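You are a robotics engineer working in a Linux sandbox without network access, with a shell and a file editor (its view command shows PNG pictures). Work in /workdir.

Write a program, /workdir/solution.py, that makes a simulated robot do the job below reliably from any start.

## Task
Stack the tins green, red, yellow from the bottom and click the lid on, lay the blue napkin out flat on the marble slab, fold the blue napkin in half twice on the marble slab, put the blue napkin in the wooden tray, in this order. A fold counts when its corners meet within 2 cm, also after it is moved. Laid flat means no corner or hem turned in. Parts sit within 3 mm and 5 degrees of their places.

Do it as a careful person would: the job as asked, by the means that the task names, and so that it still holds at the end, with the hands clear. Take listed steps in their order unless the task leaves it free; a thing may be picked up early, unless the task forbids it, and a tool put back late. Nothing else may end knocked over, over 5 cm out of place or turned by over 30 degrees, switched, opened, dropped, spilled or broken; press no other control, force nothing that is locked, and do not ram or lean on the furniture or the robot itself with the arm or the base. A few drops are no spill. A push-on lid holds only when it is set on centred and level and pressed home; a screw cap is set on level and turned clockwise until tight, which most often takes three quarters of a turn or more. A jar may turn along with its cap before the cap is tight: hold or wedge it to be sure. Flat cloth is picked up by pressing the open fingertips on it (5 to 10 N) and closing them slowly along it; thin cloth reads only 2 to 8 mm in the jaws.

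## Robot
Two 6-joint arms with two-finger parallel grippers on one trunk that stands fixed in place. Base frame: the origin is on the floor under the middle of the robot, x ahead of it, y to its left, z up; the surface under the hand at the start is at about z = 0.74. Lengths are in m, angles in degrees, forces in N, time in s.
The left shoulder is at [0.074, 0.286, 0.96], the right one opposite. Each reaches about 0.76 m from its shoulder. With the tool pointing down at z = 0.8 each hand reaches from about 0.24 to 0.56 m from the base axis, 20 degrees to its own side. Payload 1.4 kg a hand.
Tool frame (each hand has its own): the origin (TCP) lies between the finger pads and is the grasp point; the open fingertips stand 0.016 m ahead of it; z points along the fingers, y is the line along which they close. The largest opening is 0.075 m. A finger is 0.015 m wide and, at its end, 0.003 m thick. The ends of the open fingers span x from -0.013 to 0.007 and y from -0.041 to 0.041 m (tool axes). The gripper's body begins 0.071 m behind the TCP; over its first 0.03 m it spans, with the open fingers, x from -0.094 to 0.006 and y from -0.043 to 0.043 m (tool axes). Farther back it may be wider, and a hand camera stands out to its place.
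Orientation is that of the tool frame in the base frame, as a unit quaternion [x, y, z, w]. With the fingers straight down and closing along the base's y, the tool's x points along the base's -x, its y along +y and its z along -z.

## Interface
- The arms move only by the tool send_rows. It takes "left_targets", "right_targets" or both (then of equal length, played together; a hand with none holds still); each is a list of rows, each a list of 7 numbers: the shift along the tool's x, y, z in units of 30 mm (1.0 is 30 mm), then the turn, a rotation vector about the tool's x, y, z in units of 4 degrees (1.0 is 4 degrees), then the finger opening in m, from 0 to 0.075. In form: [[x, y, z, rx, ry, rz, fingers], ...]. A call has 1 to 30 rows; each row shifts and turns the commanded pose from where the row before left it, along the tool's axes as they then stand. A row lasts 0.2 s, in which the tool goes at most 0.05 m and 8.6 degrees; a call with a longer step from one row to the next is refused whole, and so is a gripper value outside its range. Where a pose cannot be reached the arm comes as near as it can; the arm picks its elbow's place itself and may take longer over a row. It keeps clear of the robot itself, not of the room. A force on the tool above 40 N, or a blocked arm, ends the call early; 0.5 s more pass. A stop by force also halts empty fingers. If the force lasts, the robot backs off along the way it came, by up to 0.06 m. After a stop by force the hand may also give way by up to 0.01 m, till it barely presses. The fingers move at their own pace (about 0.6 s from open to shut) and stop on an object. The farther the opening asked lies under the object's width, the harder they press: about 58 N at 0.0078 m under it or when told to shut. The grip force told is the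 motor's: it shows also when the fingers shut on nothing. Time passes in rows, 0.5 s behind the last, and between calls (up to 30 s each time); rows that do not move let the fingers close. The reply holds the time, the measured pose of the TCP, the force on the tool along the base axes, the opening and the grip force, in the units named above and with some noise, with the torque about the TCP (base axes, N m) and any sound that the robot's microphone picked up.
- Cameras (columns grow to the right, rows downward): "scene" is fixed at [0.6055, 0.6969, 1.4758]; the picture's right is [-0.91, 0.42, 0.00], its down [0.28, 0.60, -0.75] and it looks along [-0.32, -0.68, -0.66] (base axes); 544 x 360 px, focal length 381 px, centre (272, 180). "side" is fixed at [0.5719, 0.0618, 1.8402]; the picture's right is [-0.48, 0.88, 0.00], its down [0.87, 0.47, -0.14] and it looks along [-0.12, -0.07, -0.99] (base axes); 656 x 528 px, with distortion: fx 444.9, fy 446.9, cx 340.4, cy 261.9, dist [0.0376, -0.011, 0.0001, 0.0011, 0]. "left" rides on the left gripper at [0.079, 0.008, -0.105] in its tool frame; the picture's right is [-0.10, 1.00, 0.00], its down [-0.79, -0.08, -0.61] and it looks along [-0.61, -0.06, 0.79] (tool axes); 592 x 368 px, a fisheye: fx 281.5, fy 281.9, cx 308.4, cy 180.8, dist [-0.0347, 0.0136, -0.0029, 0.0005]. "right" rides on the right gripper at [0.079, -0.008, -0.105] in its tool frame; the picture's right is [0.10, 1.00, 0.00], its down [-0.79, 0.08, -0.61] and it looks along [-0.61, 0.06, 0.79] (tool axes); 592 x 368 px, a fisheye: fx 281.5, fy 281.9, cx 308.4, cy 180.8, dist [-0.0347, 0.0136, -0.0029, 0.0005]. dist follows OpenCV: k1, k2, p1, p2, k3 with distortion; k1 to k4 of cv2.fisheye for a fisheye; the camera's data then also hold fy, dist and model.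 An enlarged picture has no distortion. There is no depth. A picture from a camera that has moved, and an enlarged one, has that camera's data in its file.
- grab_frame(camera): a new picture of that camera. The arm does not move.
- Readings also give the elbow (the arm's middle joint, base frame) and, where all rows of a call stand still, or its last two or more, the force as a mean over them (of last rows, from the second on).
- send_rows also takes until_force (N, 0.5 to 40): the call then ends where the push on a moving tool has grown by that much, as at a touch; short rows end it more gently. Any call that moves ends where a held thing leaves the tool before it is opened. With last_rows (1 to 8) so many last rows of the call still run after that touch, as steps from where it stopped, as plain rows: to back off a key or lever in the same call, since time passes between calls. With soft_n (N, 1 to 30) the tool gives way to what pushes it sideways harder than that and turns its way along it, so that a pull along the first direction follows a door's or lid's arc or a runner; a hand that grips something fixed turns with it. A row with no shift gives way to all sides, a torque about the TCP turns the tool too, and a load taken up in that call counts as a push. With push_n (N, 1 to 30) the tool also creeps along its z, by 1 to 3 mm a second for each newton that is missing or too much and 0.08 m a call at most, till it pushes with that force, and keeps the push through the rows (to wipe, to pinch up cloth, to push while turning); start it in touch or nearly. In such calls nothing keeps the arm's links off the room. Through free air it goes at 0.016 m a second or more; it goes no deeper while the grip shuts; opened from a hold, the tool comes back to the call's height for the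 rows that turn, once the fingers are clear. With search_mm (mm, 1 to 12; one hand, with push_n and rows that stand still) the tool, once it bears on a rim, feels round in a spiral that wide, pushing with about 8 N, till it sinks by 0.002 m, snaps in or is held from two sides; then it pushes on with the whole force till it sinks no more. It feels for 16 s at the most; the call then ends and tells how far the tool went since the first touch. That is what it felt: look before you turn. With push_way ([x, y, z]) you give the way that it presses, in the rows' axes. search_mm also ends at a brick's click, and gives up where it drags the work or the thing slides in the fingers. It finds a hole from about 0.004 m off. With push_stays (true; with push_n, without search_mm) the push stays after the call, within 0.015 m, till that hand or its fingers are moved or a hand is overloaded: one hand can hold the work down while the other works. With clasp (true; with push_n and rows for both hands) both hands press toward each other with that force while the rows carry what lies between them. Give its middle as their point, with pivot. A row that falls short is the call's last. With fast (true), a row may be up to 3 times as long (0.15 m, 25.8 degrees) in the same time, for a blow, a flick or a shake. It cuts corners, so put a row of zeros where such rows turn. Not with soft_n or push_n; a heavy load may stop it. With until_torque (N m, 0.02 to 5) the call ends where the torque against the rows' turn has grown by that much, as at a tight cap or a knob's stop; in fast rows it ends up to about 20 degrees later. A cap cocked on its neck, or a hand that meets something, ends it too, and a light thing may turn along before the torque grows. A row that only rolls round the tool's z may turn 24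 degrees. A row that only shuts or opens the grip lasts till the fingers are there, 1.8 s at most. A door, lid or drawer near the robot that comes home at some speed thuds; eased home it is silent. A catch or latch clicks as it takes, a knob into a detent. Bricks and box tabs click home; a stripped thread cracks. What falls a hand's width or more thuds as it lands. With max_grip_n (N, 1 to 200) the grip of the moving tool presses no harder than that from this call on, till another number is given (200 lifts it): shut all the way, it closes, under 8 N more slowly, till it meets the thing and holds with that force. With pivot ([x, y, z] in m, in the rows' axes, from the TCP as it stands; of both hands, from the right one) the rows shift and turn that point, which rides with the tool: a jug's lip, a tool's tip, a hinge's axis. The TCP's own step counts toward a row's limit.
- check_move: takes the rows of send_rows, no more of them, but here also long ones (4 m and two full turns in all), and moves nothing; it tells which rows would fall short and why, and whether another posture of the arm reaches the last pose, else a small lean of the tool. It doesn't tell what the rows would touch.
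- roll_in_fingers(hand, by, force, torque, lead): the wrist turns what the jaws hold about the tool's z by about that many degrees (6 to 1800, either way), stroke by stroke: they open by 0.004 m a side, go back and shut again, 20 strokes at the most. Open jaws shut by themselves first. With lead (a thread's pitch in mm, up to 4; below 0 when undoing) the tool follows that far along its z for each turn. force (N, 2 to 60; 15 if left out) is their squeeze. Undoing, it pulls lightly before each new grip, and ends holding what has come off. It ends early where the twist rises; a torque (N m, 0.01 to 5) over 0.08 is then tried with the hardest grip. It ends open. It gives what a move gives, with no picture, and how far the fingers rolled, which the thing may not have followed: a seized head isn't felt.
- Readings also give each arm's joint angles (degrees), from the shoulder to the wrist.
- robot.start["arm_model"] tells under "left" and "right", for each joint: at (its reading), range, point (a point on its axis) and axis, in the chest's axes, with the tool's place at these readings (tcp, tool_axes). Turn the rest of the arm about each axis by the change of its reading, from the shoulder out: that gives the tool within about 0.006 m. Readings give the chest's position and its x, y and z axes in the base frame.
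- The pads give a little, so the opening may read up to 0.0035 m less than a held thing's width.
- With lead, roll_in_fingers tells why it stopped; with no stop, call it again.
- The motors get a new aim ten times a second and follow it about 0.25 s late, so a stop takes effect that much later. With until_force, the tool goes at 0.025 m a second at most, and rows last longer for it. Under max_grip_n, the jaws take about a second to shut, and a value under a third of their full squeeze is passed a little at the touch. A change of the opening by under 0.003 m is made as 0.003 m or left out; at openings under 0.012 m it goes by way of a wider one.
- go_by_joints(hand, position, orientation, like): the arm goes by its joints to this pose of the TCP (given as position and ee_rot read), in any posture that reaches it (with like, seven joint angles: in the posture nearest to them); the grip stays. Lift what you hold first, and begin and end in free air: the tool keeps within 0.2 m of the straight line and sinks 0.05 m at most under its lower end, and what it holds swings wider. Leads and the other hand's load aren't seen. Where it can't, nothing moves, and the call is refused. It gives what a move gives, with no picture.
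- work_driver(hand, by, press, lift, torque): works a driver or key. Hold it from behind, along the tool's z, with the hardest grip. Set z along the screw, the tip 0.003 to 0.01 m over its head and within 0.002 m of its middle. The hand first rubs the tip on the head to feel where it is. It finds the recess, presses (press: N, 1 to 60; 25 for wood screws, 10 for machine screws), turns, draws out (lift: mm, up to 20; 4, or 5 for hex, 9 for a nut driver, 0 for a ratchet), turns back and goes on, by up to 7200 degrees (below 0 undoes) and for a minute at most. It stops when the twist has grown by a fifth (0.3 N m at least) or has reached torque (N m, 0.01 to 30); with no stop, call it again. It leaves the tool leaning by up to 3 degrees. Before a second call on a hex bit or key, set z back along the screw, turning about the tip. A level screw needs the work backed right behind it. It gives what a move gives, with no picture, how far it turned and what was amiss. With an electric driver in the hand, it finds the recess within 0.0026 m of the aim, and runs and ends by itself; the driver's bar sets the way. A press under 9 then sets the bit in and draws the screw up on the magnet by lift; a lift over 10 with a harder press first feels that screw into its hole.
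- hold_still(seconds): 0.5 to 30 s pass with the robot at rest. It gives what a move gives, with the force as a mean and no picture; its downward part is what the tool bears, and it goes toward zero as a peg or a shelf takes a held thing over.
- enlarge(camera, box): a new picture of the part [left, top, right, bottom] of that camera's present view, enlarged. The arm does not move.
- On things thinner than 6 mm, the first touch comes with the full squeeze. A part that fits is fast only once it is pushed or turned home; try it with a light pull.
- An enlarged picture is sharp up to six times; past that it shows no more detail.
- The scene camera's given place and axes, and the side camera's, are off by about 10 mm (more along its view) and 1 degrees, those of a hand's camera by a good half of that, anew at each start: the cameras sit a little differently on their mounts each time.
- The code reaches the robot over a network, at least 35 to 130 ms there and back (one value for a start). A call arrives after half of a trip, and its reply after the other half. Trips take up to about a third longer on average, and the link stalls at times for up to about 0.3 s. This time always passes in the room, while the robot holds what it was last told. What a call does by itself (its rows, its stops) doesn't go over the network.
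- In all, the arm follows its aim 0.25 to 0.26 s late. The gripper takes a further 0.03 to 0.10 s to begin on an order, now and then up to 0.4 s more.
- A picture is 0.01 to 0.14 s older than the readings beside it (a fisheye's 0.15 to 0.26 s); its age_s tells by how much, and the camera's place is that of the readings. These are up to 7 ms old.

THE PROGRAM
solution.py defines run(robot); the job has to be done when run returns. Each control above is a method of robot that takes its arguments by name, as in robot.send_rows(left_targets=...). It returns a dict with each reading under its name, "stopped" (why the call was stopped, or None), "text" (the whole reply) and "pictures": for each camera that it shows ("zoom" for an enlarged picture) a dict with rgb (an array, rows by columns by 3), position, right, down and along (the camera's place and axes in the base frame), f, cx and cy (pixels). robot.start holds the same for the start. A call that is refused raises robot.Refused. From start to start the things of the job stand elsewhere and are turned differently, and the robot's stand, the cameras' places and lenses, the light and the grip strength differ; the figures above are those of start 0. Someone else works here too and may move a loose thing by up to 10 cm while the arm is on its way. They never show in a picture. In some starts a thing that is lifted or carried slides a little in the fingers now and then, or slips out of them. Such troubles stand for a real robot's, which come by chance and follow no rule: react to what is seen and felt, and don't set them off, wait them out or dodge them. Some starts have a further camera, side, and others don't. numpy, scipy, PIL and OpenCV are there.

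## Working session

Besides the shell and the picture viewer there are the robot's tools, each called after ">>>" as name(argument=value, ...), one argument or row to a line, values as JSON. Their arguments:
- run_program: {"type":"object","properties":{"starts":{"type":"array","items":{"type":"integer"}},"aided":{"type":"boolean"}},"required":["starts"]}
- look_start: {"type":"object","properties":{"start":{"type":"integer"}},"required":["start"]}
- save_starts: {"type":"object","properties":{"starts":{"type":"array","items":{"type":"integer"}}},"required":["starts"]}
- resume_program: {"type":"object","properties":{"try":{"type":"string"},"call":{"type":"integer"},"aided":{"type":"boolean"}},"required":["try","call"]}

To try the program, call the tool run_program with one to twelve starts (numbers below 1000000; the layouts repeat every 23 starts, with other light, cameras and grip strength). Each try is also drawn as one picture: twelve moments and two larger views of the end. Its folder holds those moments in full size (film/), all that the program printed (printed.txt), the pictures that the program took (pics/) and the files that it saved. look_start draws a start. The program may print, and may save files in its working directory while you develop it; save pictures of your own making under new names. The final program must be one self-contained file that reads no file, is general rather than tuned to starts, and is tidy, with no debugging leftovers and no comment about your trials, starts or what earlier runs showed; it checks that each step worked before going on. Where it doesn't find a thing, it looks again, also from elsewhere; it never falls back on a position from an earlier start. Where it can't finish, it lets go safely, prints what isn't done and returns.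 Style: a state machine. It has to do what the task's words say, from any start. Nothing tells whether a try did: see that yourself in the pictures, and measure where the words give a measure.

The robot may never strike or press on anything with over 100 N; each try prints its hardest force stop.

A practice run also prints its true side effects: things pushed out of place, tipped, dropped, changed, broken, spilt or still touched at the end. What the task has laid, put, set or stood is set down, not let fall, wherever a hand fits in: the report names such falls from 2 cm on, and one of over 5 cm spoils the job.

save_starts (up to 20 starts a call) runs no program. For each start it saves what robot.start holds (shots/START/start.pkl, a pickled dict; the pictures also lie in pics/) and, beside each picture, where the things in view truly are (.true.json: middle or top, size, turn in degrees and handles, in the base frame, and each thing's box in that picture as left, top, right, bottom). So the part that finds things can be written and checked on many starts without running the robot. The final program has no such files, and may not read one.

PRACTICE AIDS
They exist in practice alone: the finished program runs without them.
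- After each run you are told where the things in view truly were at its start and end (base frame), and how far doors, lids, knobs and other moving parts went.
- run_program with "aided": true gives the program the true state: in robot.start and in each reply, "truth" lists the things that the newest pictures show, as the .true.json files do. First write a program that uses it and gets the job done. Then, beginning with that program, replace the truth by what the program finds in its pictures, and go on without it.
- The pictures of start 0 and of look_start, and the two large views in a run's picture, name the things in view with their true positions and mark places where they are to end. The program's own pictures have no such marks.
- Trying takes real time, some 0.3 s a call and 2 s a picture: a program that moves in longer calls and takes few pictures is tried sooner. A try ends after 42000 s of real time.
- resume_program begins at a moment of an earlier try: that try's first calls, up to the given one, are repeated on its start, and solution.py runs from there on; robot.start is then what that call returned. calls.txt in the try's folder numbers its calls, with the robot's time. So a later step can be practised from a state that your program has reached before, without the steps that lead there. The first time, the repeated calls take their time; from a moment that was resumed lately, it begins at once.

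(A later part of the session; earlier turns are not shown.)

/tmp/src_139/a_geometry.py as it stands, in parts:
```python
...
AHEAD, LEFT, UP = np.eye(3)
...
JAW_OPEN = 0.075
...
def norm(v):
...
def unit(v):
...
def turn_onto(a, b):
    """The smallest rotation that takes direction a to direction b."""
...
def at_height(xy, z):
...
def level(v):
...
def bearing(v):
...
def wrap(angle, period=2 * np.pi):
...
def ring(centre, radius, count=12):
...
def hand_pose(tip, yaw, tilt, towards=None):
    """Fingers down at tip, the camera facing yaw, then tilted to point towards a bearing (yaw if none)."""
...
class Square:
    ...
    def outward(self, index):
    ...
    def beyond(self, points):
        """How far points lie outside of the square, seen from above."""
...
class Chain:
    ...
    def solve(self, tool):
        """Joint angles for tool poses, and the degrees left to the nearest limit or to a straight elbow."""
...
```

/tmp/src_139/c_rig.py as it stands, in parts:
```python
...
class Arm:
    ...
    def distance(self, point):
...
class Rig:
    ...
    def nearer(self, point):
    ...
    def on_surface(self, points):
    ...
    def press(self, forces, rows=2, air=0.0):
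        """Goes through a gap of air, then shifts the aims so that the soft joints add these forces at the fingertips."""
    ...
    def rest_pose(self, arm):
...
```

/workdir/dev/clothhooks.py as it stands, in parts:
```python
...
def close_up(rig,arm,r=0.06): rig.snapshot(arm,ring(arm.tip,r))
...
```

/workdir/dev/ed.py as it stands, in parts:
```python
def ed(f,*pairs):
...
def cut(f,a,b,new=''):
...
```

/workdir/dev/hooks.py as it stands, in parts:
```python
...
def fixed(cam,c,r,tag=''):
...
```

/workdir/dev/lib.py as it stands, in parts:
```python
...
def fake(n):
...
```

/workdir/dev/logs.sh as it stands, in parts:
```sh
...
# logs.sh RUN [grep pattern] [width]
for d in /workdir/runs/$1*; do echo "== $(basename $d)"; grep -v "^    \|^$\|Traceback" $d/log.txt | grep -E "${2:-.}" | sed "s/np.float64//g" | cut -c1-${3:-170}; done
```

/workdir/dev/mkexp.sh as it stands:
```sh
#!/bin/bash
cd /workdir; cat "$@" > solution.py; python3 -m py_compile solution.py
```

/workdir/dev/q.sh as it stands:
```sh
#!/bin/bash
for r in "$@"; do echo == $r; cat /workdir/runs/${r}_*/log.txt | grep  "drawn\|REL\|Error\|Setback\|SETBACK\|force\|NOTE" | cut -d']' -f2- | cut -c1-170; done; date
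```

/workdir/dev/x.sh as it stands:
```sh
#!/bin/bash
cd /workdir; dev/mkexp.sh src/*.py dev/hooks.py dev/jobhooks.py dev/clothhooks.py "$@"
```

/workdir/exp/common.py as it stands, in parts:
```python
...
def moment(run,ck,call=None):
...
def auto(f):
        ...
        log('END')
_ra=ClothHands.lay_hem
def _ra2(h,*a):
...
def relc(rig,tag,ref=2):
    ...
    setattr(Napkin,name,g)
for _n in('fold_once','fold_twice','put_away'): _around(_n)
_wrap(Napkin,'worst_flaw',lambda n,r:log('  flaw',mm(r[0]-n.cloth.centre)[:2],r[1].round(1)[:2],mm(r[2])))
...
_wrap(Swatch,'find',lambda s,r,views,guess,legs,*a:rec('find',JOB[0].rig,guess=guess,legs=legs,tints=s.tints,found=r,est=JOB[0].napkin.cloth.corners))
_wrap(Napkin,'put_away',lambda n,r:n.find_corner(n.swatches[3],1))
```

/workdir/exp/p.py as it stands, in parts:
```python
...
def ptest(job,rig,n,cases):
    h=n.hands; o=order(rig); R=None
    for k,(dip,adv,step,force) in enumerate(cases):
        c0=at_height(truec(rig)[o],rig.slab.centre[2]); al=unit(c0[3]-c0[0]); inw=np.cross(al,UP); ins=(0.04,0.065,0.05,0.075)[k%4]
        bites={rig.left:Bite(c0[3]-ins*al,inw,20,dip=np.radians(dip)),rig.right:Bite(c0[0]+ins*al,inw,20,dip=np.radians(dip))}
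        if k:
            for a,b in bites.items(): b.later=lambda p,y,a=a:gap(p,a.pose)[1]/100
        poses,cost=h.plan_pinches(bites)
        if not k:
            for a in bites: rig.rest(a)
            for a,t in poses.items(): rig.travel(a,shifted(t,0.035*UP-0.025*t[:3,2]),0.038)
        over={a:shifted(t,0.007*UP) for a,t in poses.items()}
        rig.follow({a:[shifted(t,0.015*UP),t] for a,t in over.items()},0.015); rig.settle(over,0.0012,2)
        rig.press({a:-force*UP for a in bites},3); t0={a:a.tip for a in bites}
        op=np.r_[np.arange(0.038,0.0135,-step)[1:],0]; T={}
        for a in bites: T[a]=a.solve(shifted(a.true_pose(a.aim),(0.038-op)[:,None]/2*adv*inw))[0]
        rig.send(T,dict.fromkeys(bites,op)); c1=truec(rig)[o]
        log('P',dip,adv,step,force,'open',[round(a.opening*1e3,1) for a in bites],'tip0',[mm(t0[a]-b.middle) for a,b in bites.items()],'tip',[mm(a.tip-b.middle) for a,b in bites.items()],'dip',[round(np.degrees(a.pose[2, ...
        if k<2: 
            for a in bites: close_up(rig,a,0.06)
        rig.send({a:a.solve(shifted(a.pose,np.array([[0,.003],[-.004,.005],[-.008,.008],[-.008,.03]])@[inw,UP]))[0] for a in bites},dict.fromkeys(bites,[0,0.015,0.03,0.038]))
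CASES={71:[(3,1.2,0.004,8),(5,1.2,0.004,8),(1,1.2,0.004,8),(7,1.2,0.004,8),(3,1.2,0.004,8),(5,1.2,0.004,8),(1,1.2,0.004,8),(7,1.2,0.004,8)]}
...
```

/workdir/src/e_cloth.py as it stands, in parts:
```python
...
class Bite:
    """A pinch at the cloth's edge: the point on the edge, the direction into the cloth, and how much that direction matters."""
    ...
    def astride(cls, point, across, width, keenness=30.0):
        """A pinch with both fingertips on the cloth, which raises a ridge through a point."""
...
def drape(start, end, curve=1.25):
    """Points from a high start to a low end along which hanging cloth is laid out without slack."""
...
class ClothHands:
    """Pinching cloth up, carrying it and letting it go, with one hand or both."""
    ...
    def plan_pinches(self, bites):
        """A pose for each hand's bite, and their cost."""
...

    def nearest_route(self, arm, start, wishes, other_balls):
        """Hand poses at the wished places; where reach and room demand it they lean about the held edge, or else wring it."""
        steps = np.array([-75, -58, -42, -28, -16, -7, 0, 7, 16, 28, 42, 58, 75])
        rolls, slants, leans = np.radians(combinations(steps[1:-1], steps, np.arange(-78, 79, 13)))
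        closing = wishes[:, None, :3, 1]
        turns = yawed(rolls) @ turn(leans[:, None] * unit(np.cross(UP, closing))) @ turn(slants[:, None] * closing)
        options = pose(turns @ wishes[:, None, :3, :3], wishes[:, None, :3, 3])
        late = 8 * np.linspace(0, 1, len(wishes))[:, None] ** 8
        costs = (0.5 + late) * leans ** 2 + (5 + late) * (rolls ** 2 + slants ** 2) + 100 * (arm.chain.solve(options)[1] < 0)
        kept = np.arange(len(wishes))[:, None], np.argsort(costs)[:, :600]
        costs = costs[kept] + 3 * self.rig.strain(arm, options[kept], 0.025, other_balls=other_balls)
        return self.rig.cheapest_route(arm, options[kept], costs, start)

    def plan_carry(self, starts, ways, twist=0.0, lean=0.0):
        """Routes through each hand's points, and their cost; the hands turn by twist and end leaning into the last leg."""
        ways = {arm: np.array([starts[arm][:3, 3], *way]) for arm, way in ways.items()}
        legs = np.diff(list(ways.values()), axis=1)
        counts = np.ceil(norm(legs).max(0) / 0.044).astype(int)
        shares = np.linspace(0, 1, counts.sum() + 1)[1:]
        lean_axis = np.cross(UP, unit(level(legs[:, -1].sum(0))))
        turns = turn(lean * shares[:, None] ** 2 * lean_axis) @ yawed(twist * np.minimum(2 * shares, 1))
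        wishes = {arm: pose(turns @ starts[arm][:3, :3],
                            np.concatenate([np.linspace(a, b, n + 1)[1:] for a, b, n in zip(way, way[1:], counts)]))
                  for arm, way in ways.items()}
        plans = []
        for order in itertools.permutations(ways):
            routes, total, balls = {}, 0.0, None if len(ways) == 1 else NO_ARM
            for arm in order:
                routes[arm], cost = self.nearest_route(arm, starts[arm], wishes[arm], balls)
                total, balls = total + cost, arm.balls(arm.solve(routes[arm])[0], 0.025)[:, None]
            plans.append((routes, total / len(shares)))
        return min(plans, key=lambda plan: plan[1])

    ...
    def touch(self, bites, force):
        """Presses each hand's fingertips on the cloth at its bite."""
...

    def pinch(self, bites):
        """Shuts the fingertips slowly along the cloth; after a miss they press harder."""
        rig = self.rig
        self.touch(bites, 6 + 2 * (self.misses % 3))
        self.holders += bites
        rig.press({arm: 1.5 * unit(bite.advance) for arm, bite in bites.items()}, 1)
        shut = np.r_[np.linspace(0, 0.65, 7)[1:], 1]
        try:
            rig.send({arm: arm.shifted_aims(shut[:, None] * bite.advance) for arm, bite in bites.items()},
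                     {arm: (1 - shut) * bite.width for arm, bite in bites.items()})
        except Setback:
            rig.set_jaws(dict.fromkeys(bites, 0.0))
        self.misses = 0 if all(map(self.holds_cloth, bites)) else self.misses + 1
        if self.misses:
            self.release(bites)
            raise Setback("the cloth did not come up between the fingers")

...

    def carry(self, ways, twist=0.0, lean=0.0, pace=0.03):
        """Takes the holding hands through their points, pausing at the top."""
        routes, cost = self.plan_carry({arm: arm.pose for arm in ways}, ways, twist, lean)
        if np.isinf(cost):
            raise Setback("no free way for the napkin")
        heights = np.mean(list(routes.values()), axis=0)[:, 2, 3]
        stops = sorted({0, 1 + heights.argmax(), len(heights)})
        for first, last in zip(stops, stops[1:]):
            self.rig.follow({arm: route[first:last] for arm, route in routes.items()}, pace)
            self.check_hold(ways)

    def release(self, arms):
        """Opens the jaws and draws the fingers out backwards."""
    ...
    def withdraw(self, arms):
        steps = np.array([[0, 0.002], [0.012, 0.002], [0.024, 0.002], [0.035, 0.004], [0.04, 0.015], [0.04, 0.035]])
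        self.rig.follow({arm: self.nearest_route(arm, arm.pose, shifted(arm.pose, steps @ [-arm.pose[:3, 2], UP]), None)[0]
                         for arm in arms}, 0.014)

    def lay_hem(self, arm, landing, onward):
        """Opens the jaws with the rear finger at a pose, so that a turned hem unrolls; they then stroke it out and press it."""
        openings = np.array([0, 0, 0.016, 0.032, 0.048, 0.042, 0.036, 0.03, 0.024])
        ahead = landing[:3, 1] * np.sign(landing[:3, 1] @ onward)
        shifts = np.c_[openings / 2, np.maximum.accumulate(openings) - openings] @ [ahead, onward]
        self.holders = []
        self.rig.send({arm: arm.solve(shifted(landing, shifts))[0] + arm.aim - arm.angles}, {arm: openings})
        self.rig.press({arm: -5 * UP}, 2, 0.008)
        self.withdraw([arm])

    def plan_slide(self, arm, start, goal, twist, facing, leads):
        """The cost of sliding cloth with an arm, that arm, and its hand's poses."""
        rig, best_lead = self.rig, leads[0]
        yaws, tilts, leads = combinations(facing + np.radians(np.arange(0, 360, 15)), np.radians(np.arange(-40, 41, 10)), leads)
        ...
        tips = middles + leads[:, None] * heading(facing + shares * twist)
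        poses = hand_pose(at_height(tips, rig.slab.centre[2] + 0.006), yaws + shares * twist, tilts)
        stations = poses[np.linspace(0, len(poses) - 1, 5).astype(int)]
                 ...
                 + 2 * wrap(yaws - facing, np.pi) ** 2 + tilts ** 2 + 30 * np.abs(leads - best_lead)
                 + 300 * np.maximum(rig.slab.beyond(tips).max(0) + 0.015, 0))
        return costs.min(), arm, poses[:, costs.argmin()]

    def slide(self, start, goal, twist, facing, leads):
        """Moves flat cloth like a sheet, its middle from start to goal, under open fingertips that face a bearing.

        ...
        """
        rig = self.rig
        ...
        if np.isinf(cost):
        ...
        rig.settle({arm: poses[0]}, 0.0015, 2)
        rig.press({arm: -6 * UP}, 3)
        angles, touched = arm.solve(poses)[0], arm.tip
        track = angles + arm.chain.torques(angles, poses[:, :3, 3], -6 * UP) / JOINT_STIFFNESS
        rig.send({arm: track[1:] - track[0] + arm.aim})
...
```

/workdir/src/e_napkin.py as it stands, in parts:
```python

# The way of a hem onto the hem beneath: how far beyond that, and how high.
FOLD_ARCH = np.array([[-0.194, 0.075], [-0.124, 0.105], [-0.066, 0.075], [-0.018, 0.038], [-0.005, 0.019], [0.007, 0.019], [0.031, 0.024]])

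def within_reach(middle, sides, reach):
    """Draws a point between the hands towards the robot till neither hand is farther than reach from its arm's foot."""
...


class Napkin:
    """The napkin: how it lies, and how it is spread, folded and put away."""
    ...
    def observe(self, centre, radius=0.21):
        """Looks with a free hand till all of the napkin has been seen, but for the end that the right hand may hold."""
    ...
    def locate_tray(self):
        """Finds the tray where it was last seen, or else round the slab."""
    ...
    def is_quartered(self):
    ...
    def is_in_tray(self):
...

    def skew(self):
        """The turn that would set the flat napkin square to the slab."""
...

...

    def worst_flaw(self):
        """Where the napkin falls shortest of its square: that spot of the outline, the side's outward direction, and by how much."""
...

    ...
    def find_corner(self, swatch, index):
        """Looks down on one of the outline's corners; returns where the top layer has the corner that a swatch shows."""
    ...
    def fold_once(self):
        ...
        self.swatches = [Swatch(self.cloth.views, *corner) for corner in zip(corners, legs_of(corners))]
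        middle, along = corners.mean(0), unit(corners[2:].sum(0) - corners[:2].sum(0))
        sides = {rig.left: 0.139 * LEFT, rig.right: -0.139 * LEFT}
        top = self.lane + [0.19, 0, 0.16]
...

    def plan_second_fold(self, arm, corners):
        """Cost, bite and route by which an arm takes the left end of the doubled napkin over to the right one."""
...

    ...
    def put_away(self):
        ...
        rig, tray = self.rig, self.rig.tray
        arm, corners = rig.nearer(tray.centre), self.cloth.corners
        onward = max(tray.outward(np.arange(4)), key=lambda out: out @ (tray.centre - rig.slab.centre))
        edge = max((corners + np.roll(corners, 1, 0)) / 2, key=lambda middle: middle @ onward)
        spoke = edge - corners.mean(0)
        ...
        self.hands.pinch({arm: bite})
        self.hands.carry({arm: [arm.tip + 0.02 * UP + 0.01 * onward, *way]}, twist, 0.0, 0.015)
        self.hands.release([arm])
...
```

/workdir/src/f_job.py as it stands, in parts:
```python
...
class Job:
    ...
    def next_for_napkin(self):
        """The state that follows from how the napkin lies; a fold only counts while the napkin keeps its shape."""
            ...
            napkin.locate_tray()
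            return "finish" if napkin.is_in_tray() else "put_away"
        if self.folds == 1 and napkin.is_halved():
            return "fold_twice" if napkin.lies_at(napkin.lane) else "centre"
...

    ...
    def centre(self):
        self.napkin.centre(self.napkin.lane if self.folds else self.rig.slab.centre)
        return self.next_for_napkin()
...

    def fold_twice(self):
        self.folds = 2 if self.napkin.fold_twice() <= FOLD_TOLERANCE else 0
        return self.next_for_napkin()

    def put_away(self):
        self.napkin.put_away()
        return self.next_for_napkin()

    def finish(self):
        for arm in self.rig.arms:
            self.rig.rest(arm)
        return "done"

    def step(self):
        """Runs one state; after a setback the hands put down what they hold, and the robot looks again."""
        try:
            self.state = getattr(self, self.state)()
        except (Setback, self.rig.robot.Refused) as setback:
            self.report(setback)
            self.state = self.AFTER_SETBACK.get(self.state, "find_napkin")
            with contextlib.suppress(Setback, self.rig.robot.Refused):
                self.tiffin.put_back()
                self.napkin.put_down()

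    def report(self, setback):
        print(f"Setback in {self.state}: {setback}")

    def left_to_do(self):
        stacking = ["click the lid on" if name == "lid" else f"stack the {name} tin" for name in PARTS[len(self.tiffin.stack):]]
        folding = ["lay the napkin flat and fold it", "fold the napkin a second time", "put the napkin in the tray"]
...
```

View /workdir/view/v.png

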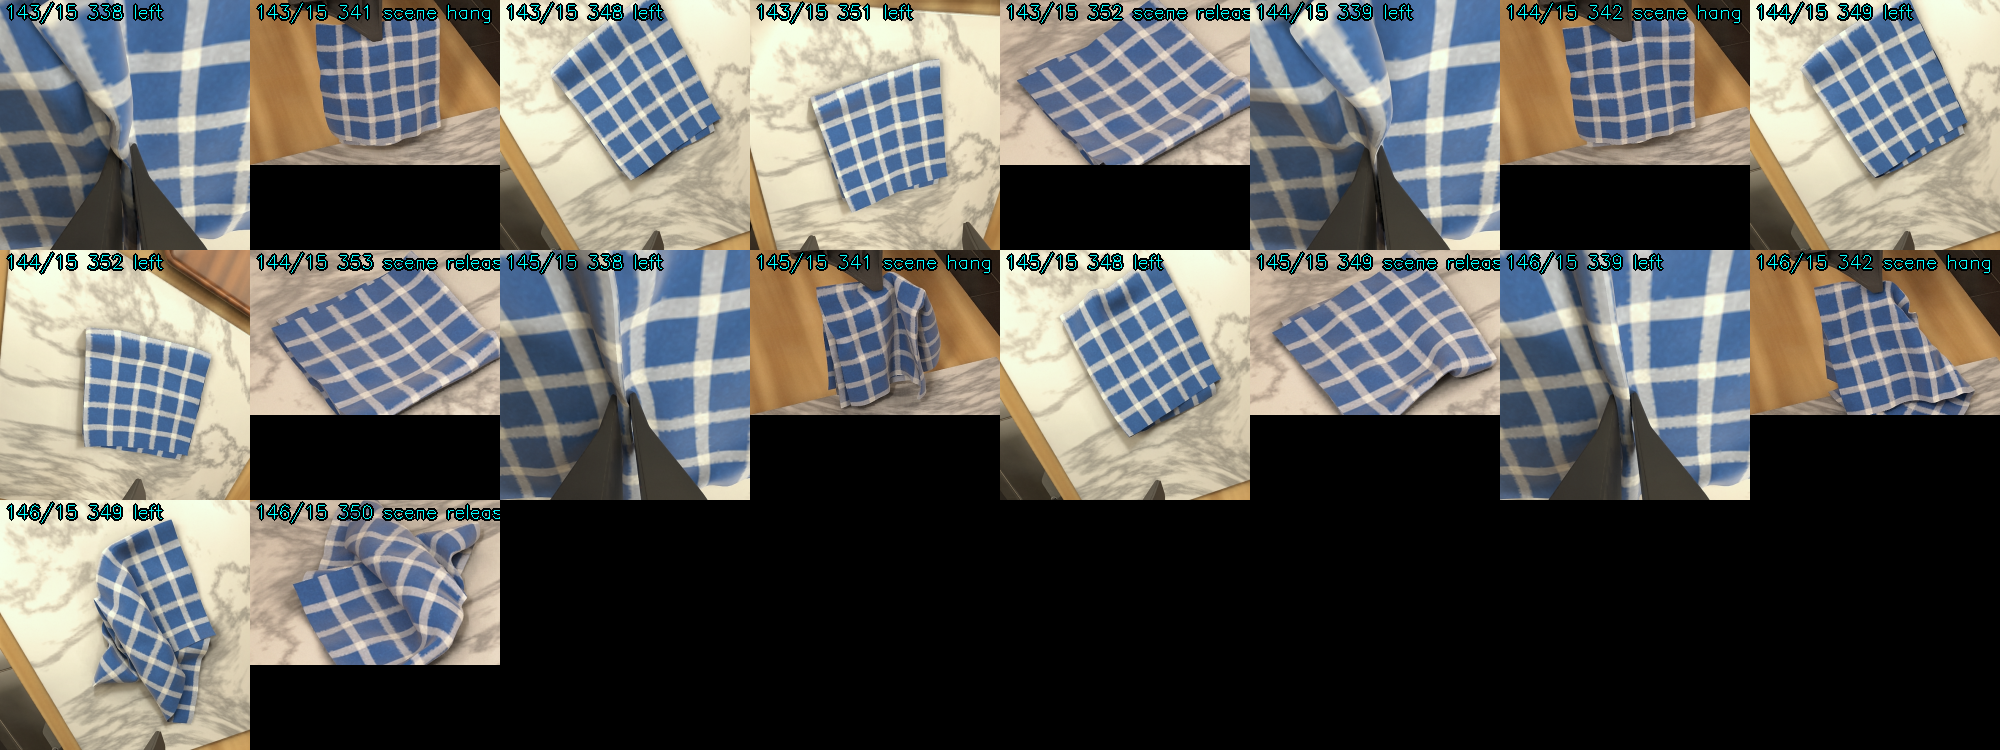

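```bash
cd /workdir; ls runs/14[34]_start15/ck; tail -n1 runs/14[34]_start15/calls.txt; cat > exp/k.py <<'EOF'
moment('143_start15',352); moment('144_start15',353)
_p=ClothHands.pinch
def _p2(h,b): _p(h,b); relc(h.rig,'pinched'); close_up(h.rig,list(b)[0])
ClothHands.pinch=_p2
def f(job,rig,n):
    relc(rig,'before'); n.locate_tray(); n.put_away(); relc(rig,'in tray'); fixed('scene',n.cloth.centre,0.1,'released')
auto(f)
EOF
dev/x.sh exp/common.py exp/k.py
```

```text
runs/143_start15/ck:
0352.pkl

runs/144_start15/ck:
0353.pkl
==> runs/143_start15/calls.txt <==
352 495.4 s enlarge

==> runs/144_start15/calls.txt <==
353 491.1 s enlarge
```

>>> resume_program(
  try="143_start15",
  call=352,
  aided=true,
)

```text
start 15: the program ran to its end; ended at 528 s after 23 calls; force stops 0; side effects: none; picture: runs/147_start15/film.png
truly, at the start (base frame, m): green tiffin tin middle [0.295, 0.54, 0.763], turned -90.0 degrees; red tiffin tin middle [0.307, 0.056, 0.763], turned -113.0 degrees; yellow tiffin tin middle [0.277, 0.66, 0.763], turned 119.0 degrees; tiffin lid middle [0.272, -0.083, 0.754], turned 131.0 degrees; blue napkin middle [0.556, 0.024, 0.76], its own corners [[0.559, 0.053, 0.741], [0.631, -0.002, 0.742], [0.59, 0.061, 0.778], [0.464, 0.024, 0.741]], 21% lying open; marble slab top [0.41, 0.29, 0.75], turned -90.0 degrees; lunch tray top [0.468, 0.6, 0.745], turned -89.0 degrees; wooden tray middle [0.468, 0.6, 0.751], turned -89.0 degrees
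truly, at the end (base frame, m): green tiffin tin middle [0.295, 0.54, 0.763], turned -90.0 degrees; red tiffin tin middle [0.295, 0.541, 0.803], turned -43.0 degrees; yellow tiffin tin middle [0.295, 0.542, 0.843], turned 121.0 degrees; tiffin lid middle [0.295, 0.542, 0.874], turned -148.0 degrees; blue napkin middle [0.455, 0.6, 0.749], its own corners [[0.512, 0.511, 0.746], [0.523, 0.522, 0.749], [0.525, 0.519, 0.751], [0.511, 0.511, 0.749]], 26% lying open; marble slab top [0.41, 0.29, 0.75], turned -90.0 degrees; lunch tray top [0.468, 0.6, 0.745], turned -89.0 degrees; wooden tray middle [0.468, 0.6, 0.751], turned -89.0 degrees
```

>>> resume_program(
  try="144_start15",
  call=353,
  aided=true,
)

```text
start 15: the program ran to its end; ended at 524 s after 24 calls; force stops 0; side effects: none; picture: runs/148_start15/film.png
truly, at the start (base frame, m): green tiffin tin middle [0.295, 0.54, 0.763], turned -90.0 degrees; red tiffin tin middle [0.307, 0.056, 0.763], turned -113.0 degrees; yellow tiffin tin middle [0.277, 0.66, 0.763], turned 119.0 degrees; tiffin lid middle [0.272, -0.083, 0.754], turned 131.0 degrees; blue napkin middle [0.556, 0.024, 0.76], its own corners [[0.559, 0.053, 0.741], [0.631, -0.002, 0.742], [0.59, 0.061, 0.778], [0.464, 0.024, 0.741]], 21% lying open; marble slab top [0.41, 0.29, 0.75], turned -90.0 degrees; lunch tray top [0.468, 0.6, 0.745], turned -89.0 degrees; wooden tray middle [0.468, 0.6, 0.751], turned -89.0 degrees
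truly, at the end (base frame, m): green tiffin tin middle [0.295, 0.54, 0.763], turned -90.0 degrees; red tiffin tin middle [0.295, 0.541, 0.803], turned -43.0 degrees; yellow tiffin tin middle [0.295, 0.542, 0.843], turned 121.0 degrees; tiffin lid middle [0.295, 0.542, 0.874], turned -148.0 degrees; blue napkin middle [0.443, 0.596, 0.75], its own corners [[0.496, 0.504, 0.746], [0.506, 0.513, 0.75], [0.508, 0.514, 0.751], [0.495, 0.505, 0.749]], 25% lying open; marble slab top [0.41, 0.29, 0.75], turned -90.0 degrees; lunch tray top [0.468, 0.6, 0.745], turned -89.0 degrees; wooden tray middle [0.468, 0.6, 0.751], turned -89.0 degrees
```

```bash
cd /workdir; dev/q.sh 147 148; cd dev; python3 vv.py 147,148 1: 4 350
```

```text
== 147
 REL before [[-12, -12, 1], [-4, 3, 5], [0, 0, 6], [-13, -12, 3]] max3 18 max2 18 ref [495, 290] top 26
   drawn [('left', 1.8, [10, -13, 4], 'yaw 16 z [ 0.33 -0.05 -0.94]')]
 REL pinched [[-11, -13, 1], [-3, 2, 5], [0, 0, 6], [-12, -13, 4]] max3 18 max2 18 ref [496, 284] top 25
 REL in tray [[-13, -8, -4], [-2, 3, -1], [0, 0, 1], [-14, -8, -1]] max3 16 max2 16 ref [525, 521] top 21
== 148
 REL before [[-7, -13, 1], [0, 0, 6], [0, 0, 7], [-9, -12, 4]] max3 16 max2 15 ref [488, 286] top 27
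   drawn [('left', 1.8, [7, -17, 4], 'yaw 12 z [ 0.32 -0.07 -0.94]')]
 REL pinched [[-7, -13, 1], [0, 0, 5], [0, 0, 6], [-8, -12, 4]] max3 16 max2 15 ref [490, 283] top 28
 REL in tray [[-12, -10, -4], [-2, -1, 0], [0, 0, 1], [-13, -9, -1]] max3 16 max2 16 ref [508, 516] top 38
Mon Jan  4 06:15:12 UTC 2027
8
```

View /workdir/view/v.png

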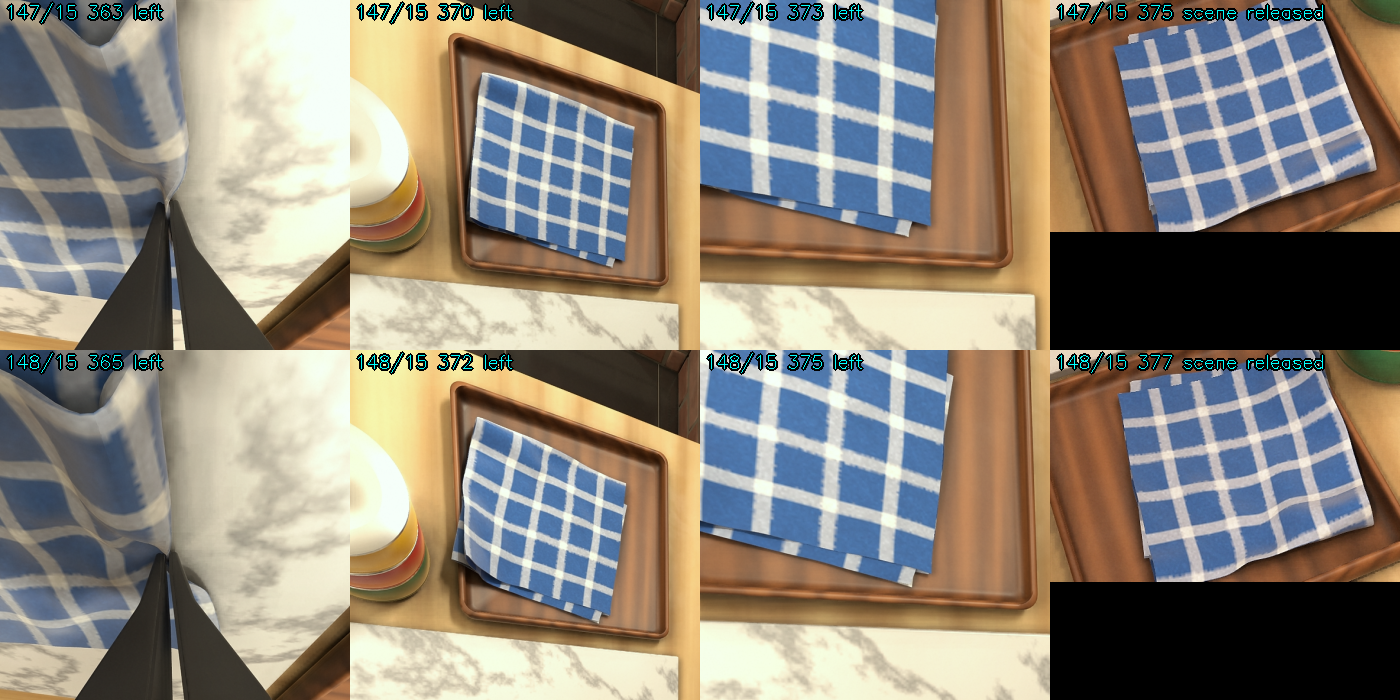

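```bash
cd /workdir/dev; cat > t_f2.py <<'EOF'
from lib import *
d=lambda p:f"{np.degrees(bearing(-(turn_onto(p[:3, 2], -UP) @ p[:3, 0]))):.0f}/{p[:3,2].round(1)}"
def dev(route,start):
    R=route[:,:3,:3]@start[:3,:3].T; e=R@AHEAD
    return np.degrees(np.arcsin(e[:,1])).round().astype(int).tolist(),np.degrees(np.arcsin(e[:,2])).round().astype(int).tolist()
for s in map(int,sys.argv[1:]):
    rig,T=fake(s); n=Napkin(rig); h=n.hands
    for a in rig.arms: a.angles=a.aim=a.solve(rig.rest_pose(a))[0]
    sl=rig.slab.centre; p=n.lane; print(s,sl[:2],'tray',np.array(T['wooden tray']['centre'])[:2]-sl[:2],T['wooden tray'].get('turn',T['wooden tray'].get('yaw')),'stack',(rig.posts['lid'][0]-sl)[:2])
    for a in rig.arms:
        if a.distance(p)>0.56: continue
        poses,pc=h.plan_pinches({a:Bite.astride(p,LEFT,0.075)})
        r,c1=h.plan_carry(poses,{a:[p+0.05*UP,p+[0,-0.06,0.15],p+[0,-0.15,0.16]]})
        r2,c2=h.plan_carry({a:r[a][-1]},{a:drape(p+[0,-0.15,0.14],p+[0,0.1,0.02],1.1)},0,0.9)
        print('  ',a.name,round(pc,1),d(poses[a]),round(c1,1),round(c2,1),*dev(np.r_[r[a],r2[a]][1::2],poses[a]),d(r2[a][-1]),flush=True)
EOF
(python3 t_f2.py 0 1 2 3 4 5 6 7 8 9 10 11 > /tmp/a.txt 2>&1 &) ; python3 t_f2.py 12 13 14 15 16 17 18 19 20 21 22 > /tmp/b.txt 2>&1; sleep 8; cat /tmp/a.txt /tmp/b.txt | sed 's/np.float64//g; s/array//g; s/, /,/g; s/  */ /g'
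```

```text
0 [ 0.46 -0.06] tray [0.075 0.311] -89.0 stack [-0.123 0.266]
 left 0.0 0/[ 0. 0. -1.] 1.0 1.2 [7,7,7,14,11,5,5,6,7,11] [0,0,0,14,8,7,5,3,0,-12] 15/[-0. -0.6 -0.8]
 right 0.0 -0/[ 0. 0. -1.] 0.1 0.8 [0,0,0,0,0,0,0,10,0,22] [0,0,0,0,0,0,0,6,0,14] 20/[ 0.4 -0.3 -0.9]
1 [ 0.41 -0.01] tray [0.091 0.329] -91.0 stack [-0.11 0.25]
 left 0.0 0/[ 0. 0. -1.] 0.8 0.9 [0,-7,-7,3,3,4,4,5,5,11] [0,0,0,6,6,6,5,5,5,5] 9/[ 0.2 -0.6 -0.8]
 right 0.0 0/[ 0. 0. -1.] 0.1 1.1 [0,0,0,0,0,0,2,1,8,19] [0,0,0,0,0,0,7,7,7,16] 18/[ 0.3 -0.1 -0.9]
2 [ 0.41 -0.01] tray [0.074 0.31 ] -90.0 stack [-0.155 0.23 ]
 left 0.0 -0/[ 0. 0. -1.] 0.8 1.0 [0,-7,-7,3,3,4,4,5,12,24] [0,0,0,6,6,6,5,5,5,11] 21/[ 0.4 -0.5 -0.8]
 right 0.0 0/[ 0. 0. -1.] 0.1 1.1 [0,0,0,0,0,0,2,1,8,19] [0,0,0,0,0,0,7,7,7,16] 18/[ 0.3 -0.1 -0.9]
3 [ 0.41 -0.01] tray [0.051 0.32 ] -87.0 stack [-0.142 0.256]
 left 0.0 0/[ 0. 0. -1.] 0.8 0.9 [0,-7,-7,3,3,4,4,5,6,18] [0,0,0,6,6,6,5,5,3,9] 14/[ 0.3 -0.7 -0.6]
 right 0.0 0/[ 0. 0. -1.] 0.1 1.1 [0,0,0,0,0,0,2,1,8,19] [0,0,0,0,0,0,7,7,7,16] 18/[ 0.3 -0.1 -0.9]
4 [0.36 0.14] tray [0.149 0.319] -96.0 stack [-0.063 0.272]
 left 0.0 0/[ 0. 0. -1.] 0.4 0.5 [0,0,0,0,0,1,2,3,4,4] [0,0,7,7,7,7,7,6,6,5] 2/[ 0.1 -0.6 -0.8]
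 right 0.2 0/[ 0.4 0. -0.9] 0.3 1.9 [0,0,0,0,0,0,9,0,7,27] [0,0,0,0,0,0,7,0,7,16] 28/[ 0.6 0.3 -0.8]
5 [0.41 0.19] tray [0.1 0.323] -84.0 stack [-0.14 0.247]
 left 0.0 0/[ 0. 0. -1.] 0.3 0.5 [0,0,0,0,0,1,2,3,4,16] [0,0,0,7,7,7,7,6,6,11] 12/[ 0.3 -0.6 -0.8]
6 [ 0.41 -0.01] tray [0.086 0.326] -91.0 stack [-0.104 0.27 ]
 left 0.0 0/[ 0. 0. -1.] 0.8 0.8 [0,-7,-7,3,-4,0,0,0,0,5] [0,0,0,6,6,0,0,0,0,4] 3/[ 0.1 -0.8 -0.6]
 right 0.0 0/[ 0. 0. -1.] 0.1 1.1 [0,0,0,0,0,0,2,1,8,19] [0,0,0,0,0,0,7,7,7,16] 18/[ 0.3 -0.1 -0.9]
7 [0.46 0.29] tray [0.07 0.312] -90.0 stack [-0.124 0.233]
 left 0.0 -0/[ 0. 0. -1.] 0.2 0.5 [0,0,0,0,0,0,0,0,7,7] [0,0,0,0,0,0,0,0,0,0] 7/[ 0.1 -0.4 -0.9]
8 [0.41 0.19] tray [0.133 0.323] -95.0 stack [-0.169 0.235]
 left 0.0 -0/[ 0. 0. -1.] 0.3 0.5 [0,0,0,0,0,1,2,3,4,3] [0,0,0,7,7,7,7,6,6,6] 2/[ 0.1 -0.4 -0.9]
9 [ 0.36 -0.06] tray [0.137 0.33 ] -90.0 stack [-0.113 0.229]
 left 0.0 -0/[ 0. 0. -1.] 1.0 1.1 [0,7,7,7,7,8,10,12,19,21] [0,0,0,14,14,14,12,10,10,18] 15/[ 0.5 -0.5 -0.7]
 right 0.0 0/[ 0. 0. -1.] 0.1 0.8 [0,0,0,0,0,0,0,3,10,2] [0,0,0,0,0,0,0,6,6,7] 1/[ 0.1 -0.2 -1. ]
10 [0.41 0.29] tray [0.087 0.322] -94.0 stack [-0.121 0.266]
 left 0.0 -0/[ 0. 0. -1.] 0.2 0.4 [0,0,0,0,0,0,0,0,0,7] [0,0,0,0,0,0,0,0,0,0] 7/[ 0.1 -0.6 -0.8]
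11 [0.36 0.24] tray [0.08 0.331] -89.0 stack [-0.156 0.233]
 left 0.0 0/[ 0. 0. -1.] 0.2 0.4 [0,0,0,0,0,0,0,0,0,7] [0,0,0,0,0,0,0,0,0,0] 7/[ 0.1 -0.6 -0.8]
12 [0.41 0.29] tray [0.072 0.315] -93.0 stack [-0.15 0.261]
 left 0.0 -0/[ 0. 0. -1.] 0.2 0.4 [0,0,0,0,0,0,0,0,0,7] [0,0,0,0,0,0,0,0,0,0] 7/[ 0.1 -0.6 -0.8]
13 [0.46 0.04] tray [0.076 0.327] -86.0 stack [-0.116 0.284]
 left 0.0 0/[ 0. 0. -1.] 0.6 0.7 [0,5,0,9,2,7,7,6,6,5] [0,-7,0,7,7,-1,-2,-3,-4,-4] 7/[-0. -0.6 -0.8]
 right 0.0 0/[ 0. 0. -1.] 0.3 1.5 [0,0,0,0,0,0,0,0,9,20] [0,0,0,0,0,0,0,0,16,27] 19/[ 0.5 -0.1 -0.9]
Traceback (most recent call last):
 File "/workdir/dev/t_f2.py",line 9,in <module>
 sl=rig.slab.centre; p=n.lane; print(s,sl[:2],'tray',np.(T['wooden tray']['centre'])[:2]-sl[:2],T['wooden tray'].get('turn',T['wooden tray'].get('yaw')),'stack',(rig.posts['lid'][0]-sl)[:2])
 ~^^^^^^^^^^^^^^^
KeyError: 'wooden tray'
```

```bash
cd /workdir && cp -r src /tmp/src_148 && cat > /tmp/e1.py <<'EOF'
import sys; sys.path.insert(0,'/workdir/dev')
from ed import *
f='src/e_cloth.py'
cut(f,"    def lay_hem","    def plan_slide")
ed(f,"def nearest_route(self, arm, start, wishes, other_balls):","def nearest_route(self, arm, start, wishes, other_balls=None, rigour=5):",
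"(5 + late) * (rolls","(rigour + late) * (rolls",
"def plan_carry(self, starts, ways, twist=0.0, lean=0.0):","def plan_carry(self, starts, ways, twist, lean, rigour):",
"wishes[arm], balls)","wishes[arm], balls, rigour)",
"def carry(self, ways, twist=0.0, lean=0.0, pace=0.03):","def carry(self, ways, twist=0.0, lean=0.0, pace=0.03, rigour=5):",
"ways, twist, lean)\n","ways, twist, lean, rigour)\n",
"UP]), None)[0]","UP]))[0]",
"def pinch(self, bites):","def pinch(self, bites, force=6):","self.touch(bites, 6 + 2","self.touch(bites, force + 2",
"poses = hand_pose(at_height(tips, rig.slab.centre[2] + 0.006), yaws + shares * twist, tilts)",
"floor = rig.on_surface(goal)[2]\n        poses = hand_pose(at_height(tips, floor + 0.006), yaws + shares * twist, tilts)",
"+ 300 * np.maximum(rig.slab.beyond(tips).max(0) + 0.015, 0))","+ 10 * (rig.on_surface(tips + ring(0, 0.015, 4)[:, None, None])[..., 2] != floor).any(1).mean(0))",
"def slide(self, start, goal, twist, facing, leads):","def slide(self, start, goal, twist, facing, leads, force=6):",
"rig.press({arm: -6 * UP}, 3)","rig.press({arm: -force * UP}, 3)","poses[:, :3, 3], -6 * UP)","poses[:, :3, 3], -force * UP)")
f='src/e_napkin.py'
cut(f,"# The way of a hem onto","def within_reach")
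cut(f,"    def skew(self)","    def worst_flaw",'''    def slide_to(self, place, square, force=6):
        """Slides the napkin to a place and sets its sides along those of a square."""
        near_right, far_right, far_left, near_left = self.cloth.corners
        middle = self.cloth.corners.mean(0)
        twist = wrap(square.yaw - bearing(far_right + far_left - near_right - near_left), np.pi / 2)
        self.hands.slide(middle, place, twist, bearing(place - middle), np.array([0.02, 0, 0.05, -0.05]) * self.cloth.share, force)
        self.observe(place, norm(far_left - middle) + 0.015)

''')
cut(f,"    def plan_second_fold","    def put_away",'''    def fold_twice(self):
        """Does the same to the doubled napkin with one hand, whose wide pinch takes up both layers."""
        rig, hands, corners = self.rig, self.hands, self.cloth.corners
        middle, along = corners.mean(0), unit(corners[2:].sum(0) - corners[:2].sum(0))
        twist, top = np.pi / 2 - bearing(along), self.lane + [0, -0.14, 0.16]
        rise = [middle + 0.05 * UP, at_height(0.6 * middle + 0.4 * top, top[2] - 0.01), top]
        descent = drape(top - 0.02 * UP, self.lane + [0, 0.09, 0.02], 1.1)
        arm = rig.nearer(self.lane - 0.02 * LEFT)
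        hands.pinch({arm: Bite.astride(middle, along, JAW_OPEN)}, 14)
        hands.carry({arm: rise}, twist, rigour=100)
        hands.carry({arm: descent}, 0.0, 0.7, rigour=100)
        hands.release([arm])
        self.observe(self.lane + 0.04 * LEFT, 0.13)
        return norm(self.find_corner(self.swatches[2], 1) - self.cloth.corners[1])

    # ------------------------------------------------------------ putting away

    @property
    def trayward(self):
        """The direction along the tray's sides that leads from the slab into it."""
        return max(self.rig.tray.outward(np.arange(4)), key=lambda out: out @ (self.rig.tray.centre - self.rig.slab.centre))

    def line_up(self):
        """Slides the packet to where the slab lies straight before the tray."""
        slab, tray = self.rig.slab, self.rig.tray
        place = tray.centre - (self.trayward @ (tray.centre - slab.centre) - 0.06) * self.trayward
        self.slide_to(slab.centre + np.clip(level(place - slab.centre), -0.11, 0.11), tray, 10)

''')
ed(f,'''        arm, corners = rig.nearer(tray.centre), self.cloth.corners
        onward = max(tray.outward(np.arange(4)), key=lambda out: out @ (tray.centre - rig.slab.centre))
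''','''        arm, corners, onward = rig.nearer(tray.centre), self.cloth.corners, self.trayward
''',"twist, 0.0, 0.015)","twist, 0.0, 0.015, 100)",
"middle, along = corners.mean(0), unit(corners[2:].sum(0) - corners[:2].sum(0))\n        sides","middle, along = corners.mean(0) + 0.006 * AHEAD, unit(corners[2:].sum(0) - corners[:2].sum(0))\n        sides")
f='src/f_job.py'
ed(f,'''            return "finish" if napkin.is_in_tray() else "put_away"
''','''            if napkin.is_in_tray():
                return "finish"
            return "tuck_in" if self.rig.tray.beyond(napkin.cloth.centre) < -0.055 else "line_up"
''',"self.napkin.centre(self.napkin.lane if self.folds else self.rig.slab.centre)","self.napkin.slide_to(self.napkin.lane if self.folds else self.rig.slab.centre, self.rig.slab)",
'''    def put_away(self):
        self.napkin.put_away()
        return self.next_for_napkin()
''','''    def line_up(self):
        if self.rig.slab.beyond(self.napkin.cloth.centre) < -0.04:
            self.napkin.line_up()
        return "put_away" if self.napkin.is_quartered() else "find_napkin"

    def put_away(self):
        self.napkin.put_away()
        return self.next_for_napkin()

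    def tuck_in(self):
        self.napkin.slide_to(self.rig.tray.centre, self.rig.tray, 10)
        return self.next_for_napkin()
''')
ed('exp/common.py',"('fold_once','fold_twice','put_away'): _around","('fold_once','fold_twice','line_up','put_away'): _around","n.swatches[3],1)","n.swatches[2],1)")
cut('exp/common.py',"_ra=ClothHands.lay_hem","STOP=()")
ed('dev/t_f2.py',"[p+0.05*UP,p+[0,-0.06,0.15],p+[0,-0.15,0.16]]})","[p+0.05*UP,p+[0,-0.06,0.15],p+[0,-0.14,0.16]]},0,0,100)","drape(p+[0,-0.15,0.14],p+[0,0.1,0.02],1.1)},0,0.9)","drape(p+[0,-0.14,0.14],p+[0,0.09,0.02],1.1)},0,0.7,100)",
"rig,T=fake(s);","rig,T=fake(s); T.setdefault('wooden tray',dict(centre=[0,0]));")
EOF
python3 /tmp/e1.py; cd dev; (python3 t_f2.py 0 2 4 5 7 9 > /tmp/a.txt 2>&1 &) ; python3 t_f2.py 13 14 15 16 17 18 19 20 > /tmp/b.txt 2>&1; cat /tmp/a.txt /tmp/b.txt | sed 's/np.float64//g; s/array//g; s/, /,/g; s/  */ /g'
```

```text
0 [ 0.46 -0.06] tray [0.075 0.311] -89.0 stack [-0.123 0.266]
 left 0.0 0/[ 0. 0. -1.] 1.7 1.0 [0,0,3,0,0,0,0,0] [0,0,6,0,0,0,0,0] 0/[-0. -0.6 -0.8]
 right 0.0 -0/[ 0. 0. -1.] 0.2 0.8 [0,0,0,0,0,0,0,0] [0,0,0,0,0,0,0,0] -0/[ 0. -0. -1.]
2 [ 0.41 -0.01] tray [0.074 0.31 ] -90.0 stack [-0.155 0.23 ]
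 left 0.0 -0/[ 0. 0. -1.] 1.1 0.9 [0,0,0,3,3,4,5,4] [0,0,0,6,6,6,5,6] 2/[ 0.1 -0.5 -0.9]
 right 0.0 0/[ 0. 0. -1.] 0.2 1.2 [0,0,0,0,0,0,0,0] [0,0,0,0,0,0,0,0] 0/[ 0.1 -0. -1. ]
4 [0.36 0.14] tray [0.149 0.319] -96.0 stack [-0.063 0.272]
 left 0.0 0/[ 0. 0. -1.] 0.4 0.4 [0,0,0,0,0,0,0,0] [0,0,0,0,0,0,0,0] 0/[-0. -0.6 -0.8]
 right 0.2 0/[ 0.4 0. -0.9] 0.3 2.0 [0,0,0,0,0,0,0,0] [0,0,0,0,0,0,0,0] -5/[ 0.4 0.4 -0.8]
5 [0.41 0.19] tray [0.1 0.323] -84.0 stack [-0.14 0.247]
 left 0.0 0/[ 0. 0. -1.] 0.4 0.5 [0,0,0,0,0,0,0,0] [0,0,0,0,0,0,0,0] 0/[-0. -0.5 -0.9]
7 [0.46 0.29] tray [0.07 0.312] -90.0 stack [-0.124 0.233]
 left 0.0 -0/[ 0. 0. -1.] 0.2 0.4 [0,0,0,0,0,0,0,0] [0,0,0,0,0,0,0,0] -0/[ 0. -0.5 -0.9]
9 [ 0.36 -0.06] tray [0.137 0.33 ] -90.0 stack [-0.113 0.229]
 left 0.0 -0/[ 0. 0. -1.] 1.6 1.2 [0,0,3,0,0,0,0,0] [0,0,6,0,0,0,0,0] -0/[ 0. -0.6 -0.8]
 right 0.0 0/[ 0. 0. -1.] 0.2 0.8 [0,0,0,0,0,0,0,0] [0,0,0,0,0,0,0,0] 0/[-0. -0. -1.]
13 [0.46 0.04] tray [0.076 0.327] -86.0 stack [-0.116 0.284]
 left 0.0 0/[ 0. 0. -1.] 0.8 0.6 [0,0,0,0,0,0,0,0] [0,0,0,0,0,0,0,0] 0/[-0. -0.6 -0.8]
 right 0.0 0/[ 0. 0. -1.] 0.3 1.7 [0,0,0,0,0,0,0,0] [0,0,0,0,0,0,0,0] -1/[ 0.1 0.2 -1. ]
14 [ 0.46 -0.06] tray [-0.46 0.06] None stack [-0.126 0.255]
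 left 0.0 0/[ 0. 0. -1.] 1.7 1.0 [0,0,3,0,0,0,0,0] [0,0,6,0,0,0,0,0] 0/[-0. -0.6 -0.8]
 right 0.0 0/[ 0. 0. -1.] 0.2 0.8 [0,0,0,0,0,0,0,0] [0,0,0,0,0,0,0,0] 0/[-0. -0. -1.]
15 [0.41 0.29] tray [0.058 0.31 ] -89.0 stack [-0.115 0.25 ]
 left 0.0 0/[ 0. 0. -1.] 0.2 0.4 [0,0,0,0,0,0,0,0] [0,0,0,0,0,0,0,0] 0/[-0. -0.5 -0.9]
16 [ 0.51 -0.01] tray [-0.51 0.01] None stack [-0.139 0.26 ]
 left 0.0 0/[ 0. 0. -1.] 1.5 0.9 [0,0,0,0,0,0,0,0] [0,0,0,0,0,0,0,0] 0/[-0. -0.6 -0.8]
 right 0.0 0/[ 0. 0. -1.] 0.3 1.4 [0,0,0,0,0,0,0,0] [0,0,0,0,0,0,0,0] 0/[-0. 0.2 -1. ]
17 [ 0.51 -0.11] tray [0.096 0.327] -86.0 stack [-0.111 0.262]
 left 0.2 0/[ 0.4 0. -0.9] 1.7 1.3 [0,0,3,0,0,0,0,0] [0,0,6,0,0,0,0,0] 6/[ 0.4 -0.4 -0.8]
 right 0.0 -0/[ 0. 0. -1.] 0.2 0.7 [0,0,0,0,0,0,0,0] [0,0,0,0,0,0,0,0] -0/[ 0. -0. -1.]
18 [0.36 0.04] tray [0.08 0.326] -91.0 stack [-0.128 0.255]
 left 0.0 -0/[ 0. 0. -1.] 0.8 0.6 [0,0,0,0,0,0,0,0] [0,0,0,0,0,0,0,0] -0/[-0. -0.8 -0.6]
 right 0.0 0/[ 0. 0. -1.] 0.3 1.6 [0,0,0,0,0,0,0,0] [0,0,0,0,0,0,0,0] 0/[-0. 0.2 -1. ]
19 [0.46 0.04] tray [0.035 0.321] -93.0 stack [-0.155 0.246]
 left 0.0 -0/[ 0. 0. -1.] 0.8 0.8 [0,0,0,0,0,0,0,0] [0,0,0,0,0,0,0,0] -0/[ 0. -0.5 -0.9]
 right 0.0 0/[ 0. 0. -1.] 0.4 1.7 [0,0,0,0,0,0,0,0] [0,0,0,0,0,0,0,0] -1/[ 0.1 0.2 -1. ]
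20 [ 0.51 -0.01] tray [0.067 0.313] -88.0 stack [-0.119 0.274]
 left 0.0 0/[ 0. 0. -1.] 1.5 0.9 [0,0,0,0,0,0,0,0] [0,0,0,0,0,0,0,0] 0/[-0. -0.6 -0.8]
 right 0.0 0/[ 0. 0. -1.] 0.3 1.4 [0,0,0,0,0,0,0,0] [0,0,0,0,0,0,0,0] 0/[-0. 0.2 -1. ]
```

```bash
cd /workdir && sed -i 's/rig.nearer(self.lane - 0.02 \* LEFT)/rig.nearer(self.lane + 0.13 * LEFT)/' src/e_napkin.py && cat > exp/k.py <<'EOF'
FOLD_TOLERANCE=np.inf
moment('099_start15',295)
auto(onward)
EOF
dev/x.sh exp/common.py exp/k.py
```

```text
(no output)
```

>>> resume_program(
  try="099_start15",
  call=295,
  aided=true,
)

```text
start 15: the program ran to its end; ended at 495 s after 61 calls; force stops 0; side effects: none; picture: runs/149_start15/film.png
truly, at the start (base frame, m): green tiffin tin middle [0.295, 0.54, 0.763], turned -90.0 degrees; red tiffin tin middle [0.307, 0.056, 0.763], turned -113.0 degrees; yellow tiffin tin middle [0.277, 0.66, 0.763], turned 119.0 degrees; tiffin lid middle [0.272, -0.083, 0.754], turned 131.0 degrees; blue napkin middle [0.556, 0.024, 0.76], its own corners [[0.559, 0.053, 0.741], [0.631, -0.002, 0.742], [0.59, 0.061, 0.778], [0.464, 0.024, 0.741]], 21% lying open; marble slab top [0.41, 0.29, 0.75], turned -90.0 degrees; lunch tray top [0.468, 0.6, 0.745], turned -89.0 degrees; wooden tray middle [0.468, 0.6, 0.751], turned -89.0 degrees
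truly, at the end (base frame, m): green tiffin tin middle [0.295, 0.54, 0.763], turned -90.0 degrees; red tiffin tin middle [0.295, 0.541, 0.803], turned -43.0 degrees; yellow tiffin tin middle [0.295, 0.542, 0.843], turned 121.0 degrees; tiffin lid middle [0.295, 0.542, 0.874], turned -148.0 degrees; blue napkin middle [0.378, 0.306, 0.762], its own corners [[0.312, 0.297, 0.751], [0.471, 0.272, 0.754], [0.497, 0.294, 0.751], [0.352, 0.178, 0.754]], 29% lying open; marble slab top [0.41, 0.29, 0.75], turned -90.0 degrees; lunch tray top [0.468, 0.6, 0.745], turned -89.0 degrees
```

```bash
cd /workdir; dev/q.sh 149; cd dev; python3 seq.py 149; python3 r.py 149; python3 vv.py 149 : 4 400 scene
```

```text
== 149
   drawn [('left', 8.0, [0, 0, 1], 'yaw -87 z [-0.    0.01 -1.  ]'), ('right', 1.8, [-2, 5, 4], 'yaw 93 z [-0.03  0.49 -0.87]')]
   drawn [('left', 7.7, [-1, -1, 1], 'yaw 0 z [-0. -0. -1.]')]
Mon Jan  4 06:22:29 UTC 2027
149_start15 495s 302r: fold_once@301 fold_twice@329 draw_out@355
149_start15
  329 after fold_once    [6, -14, 1] [39, 5, 0] top 13 est 10
2
```

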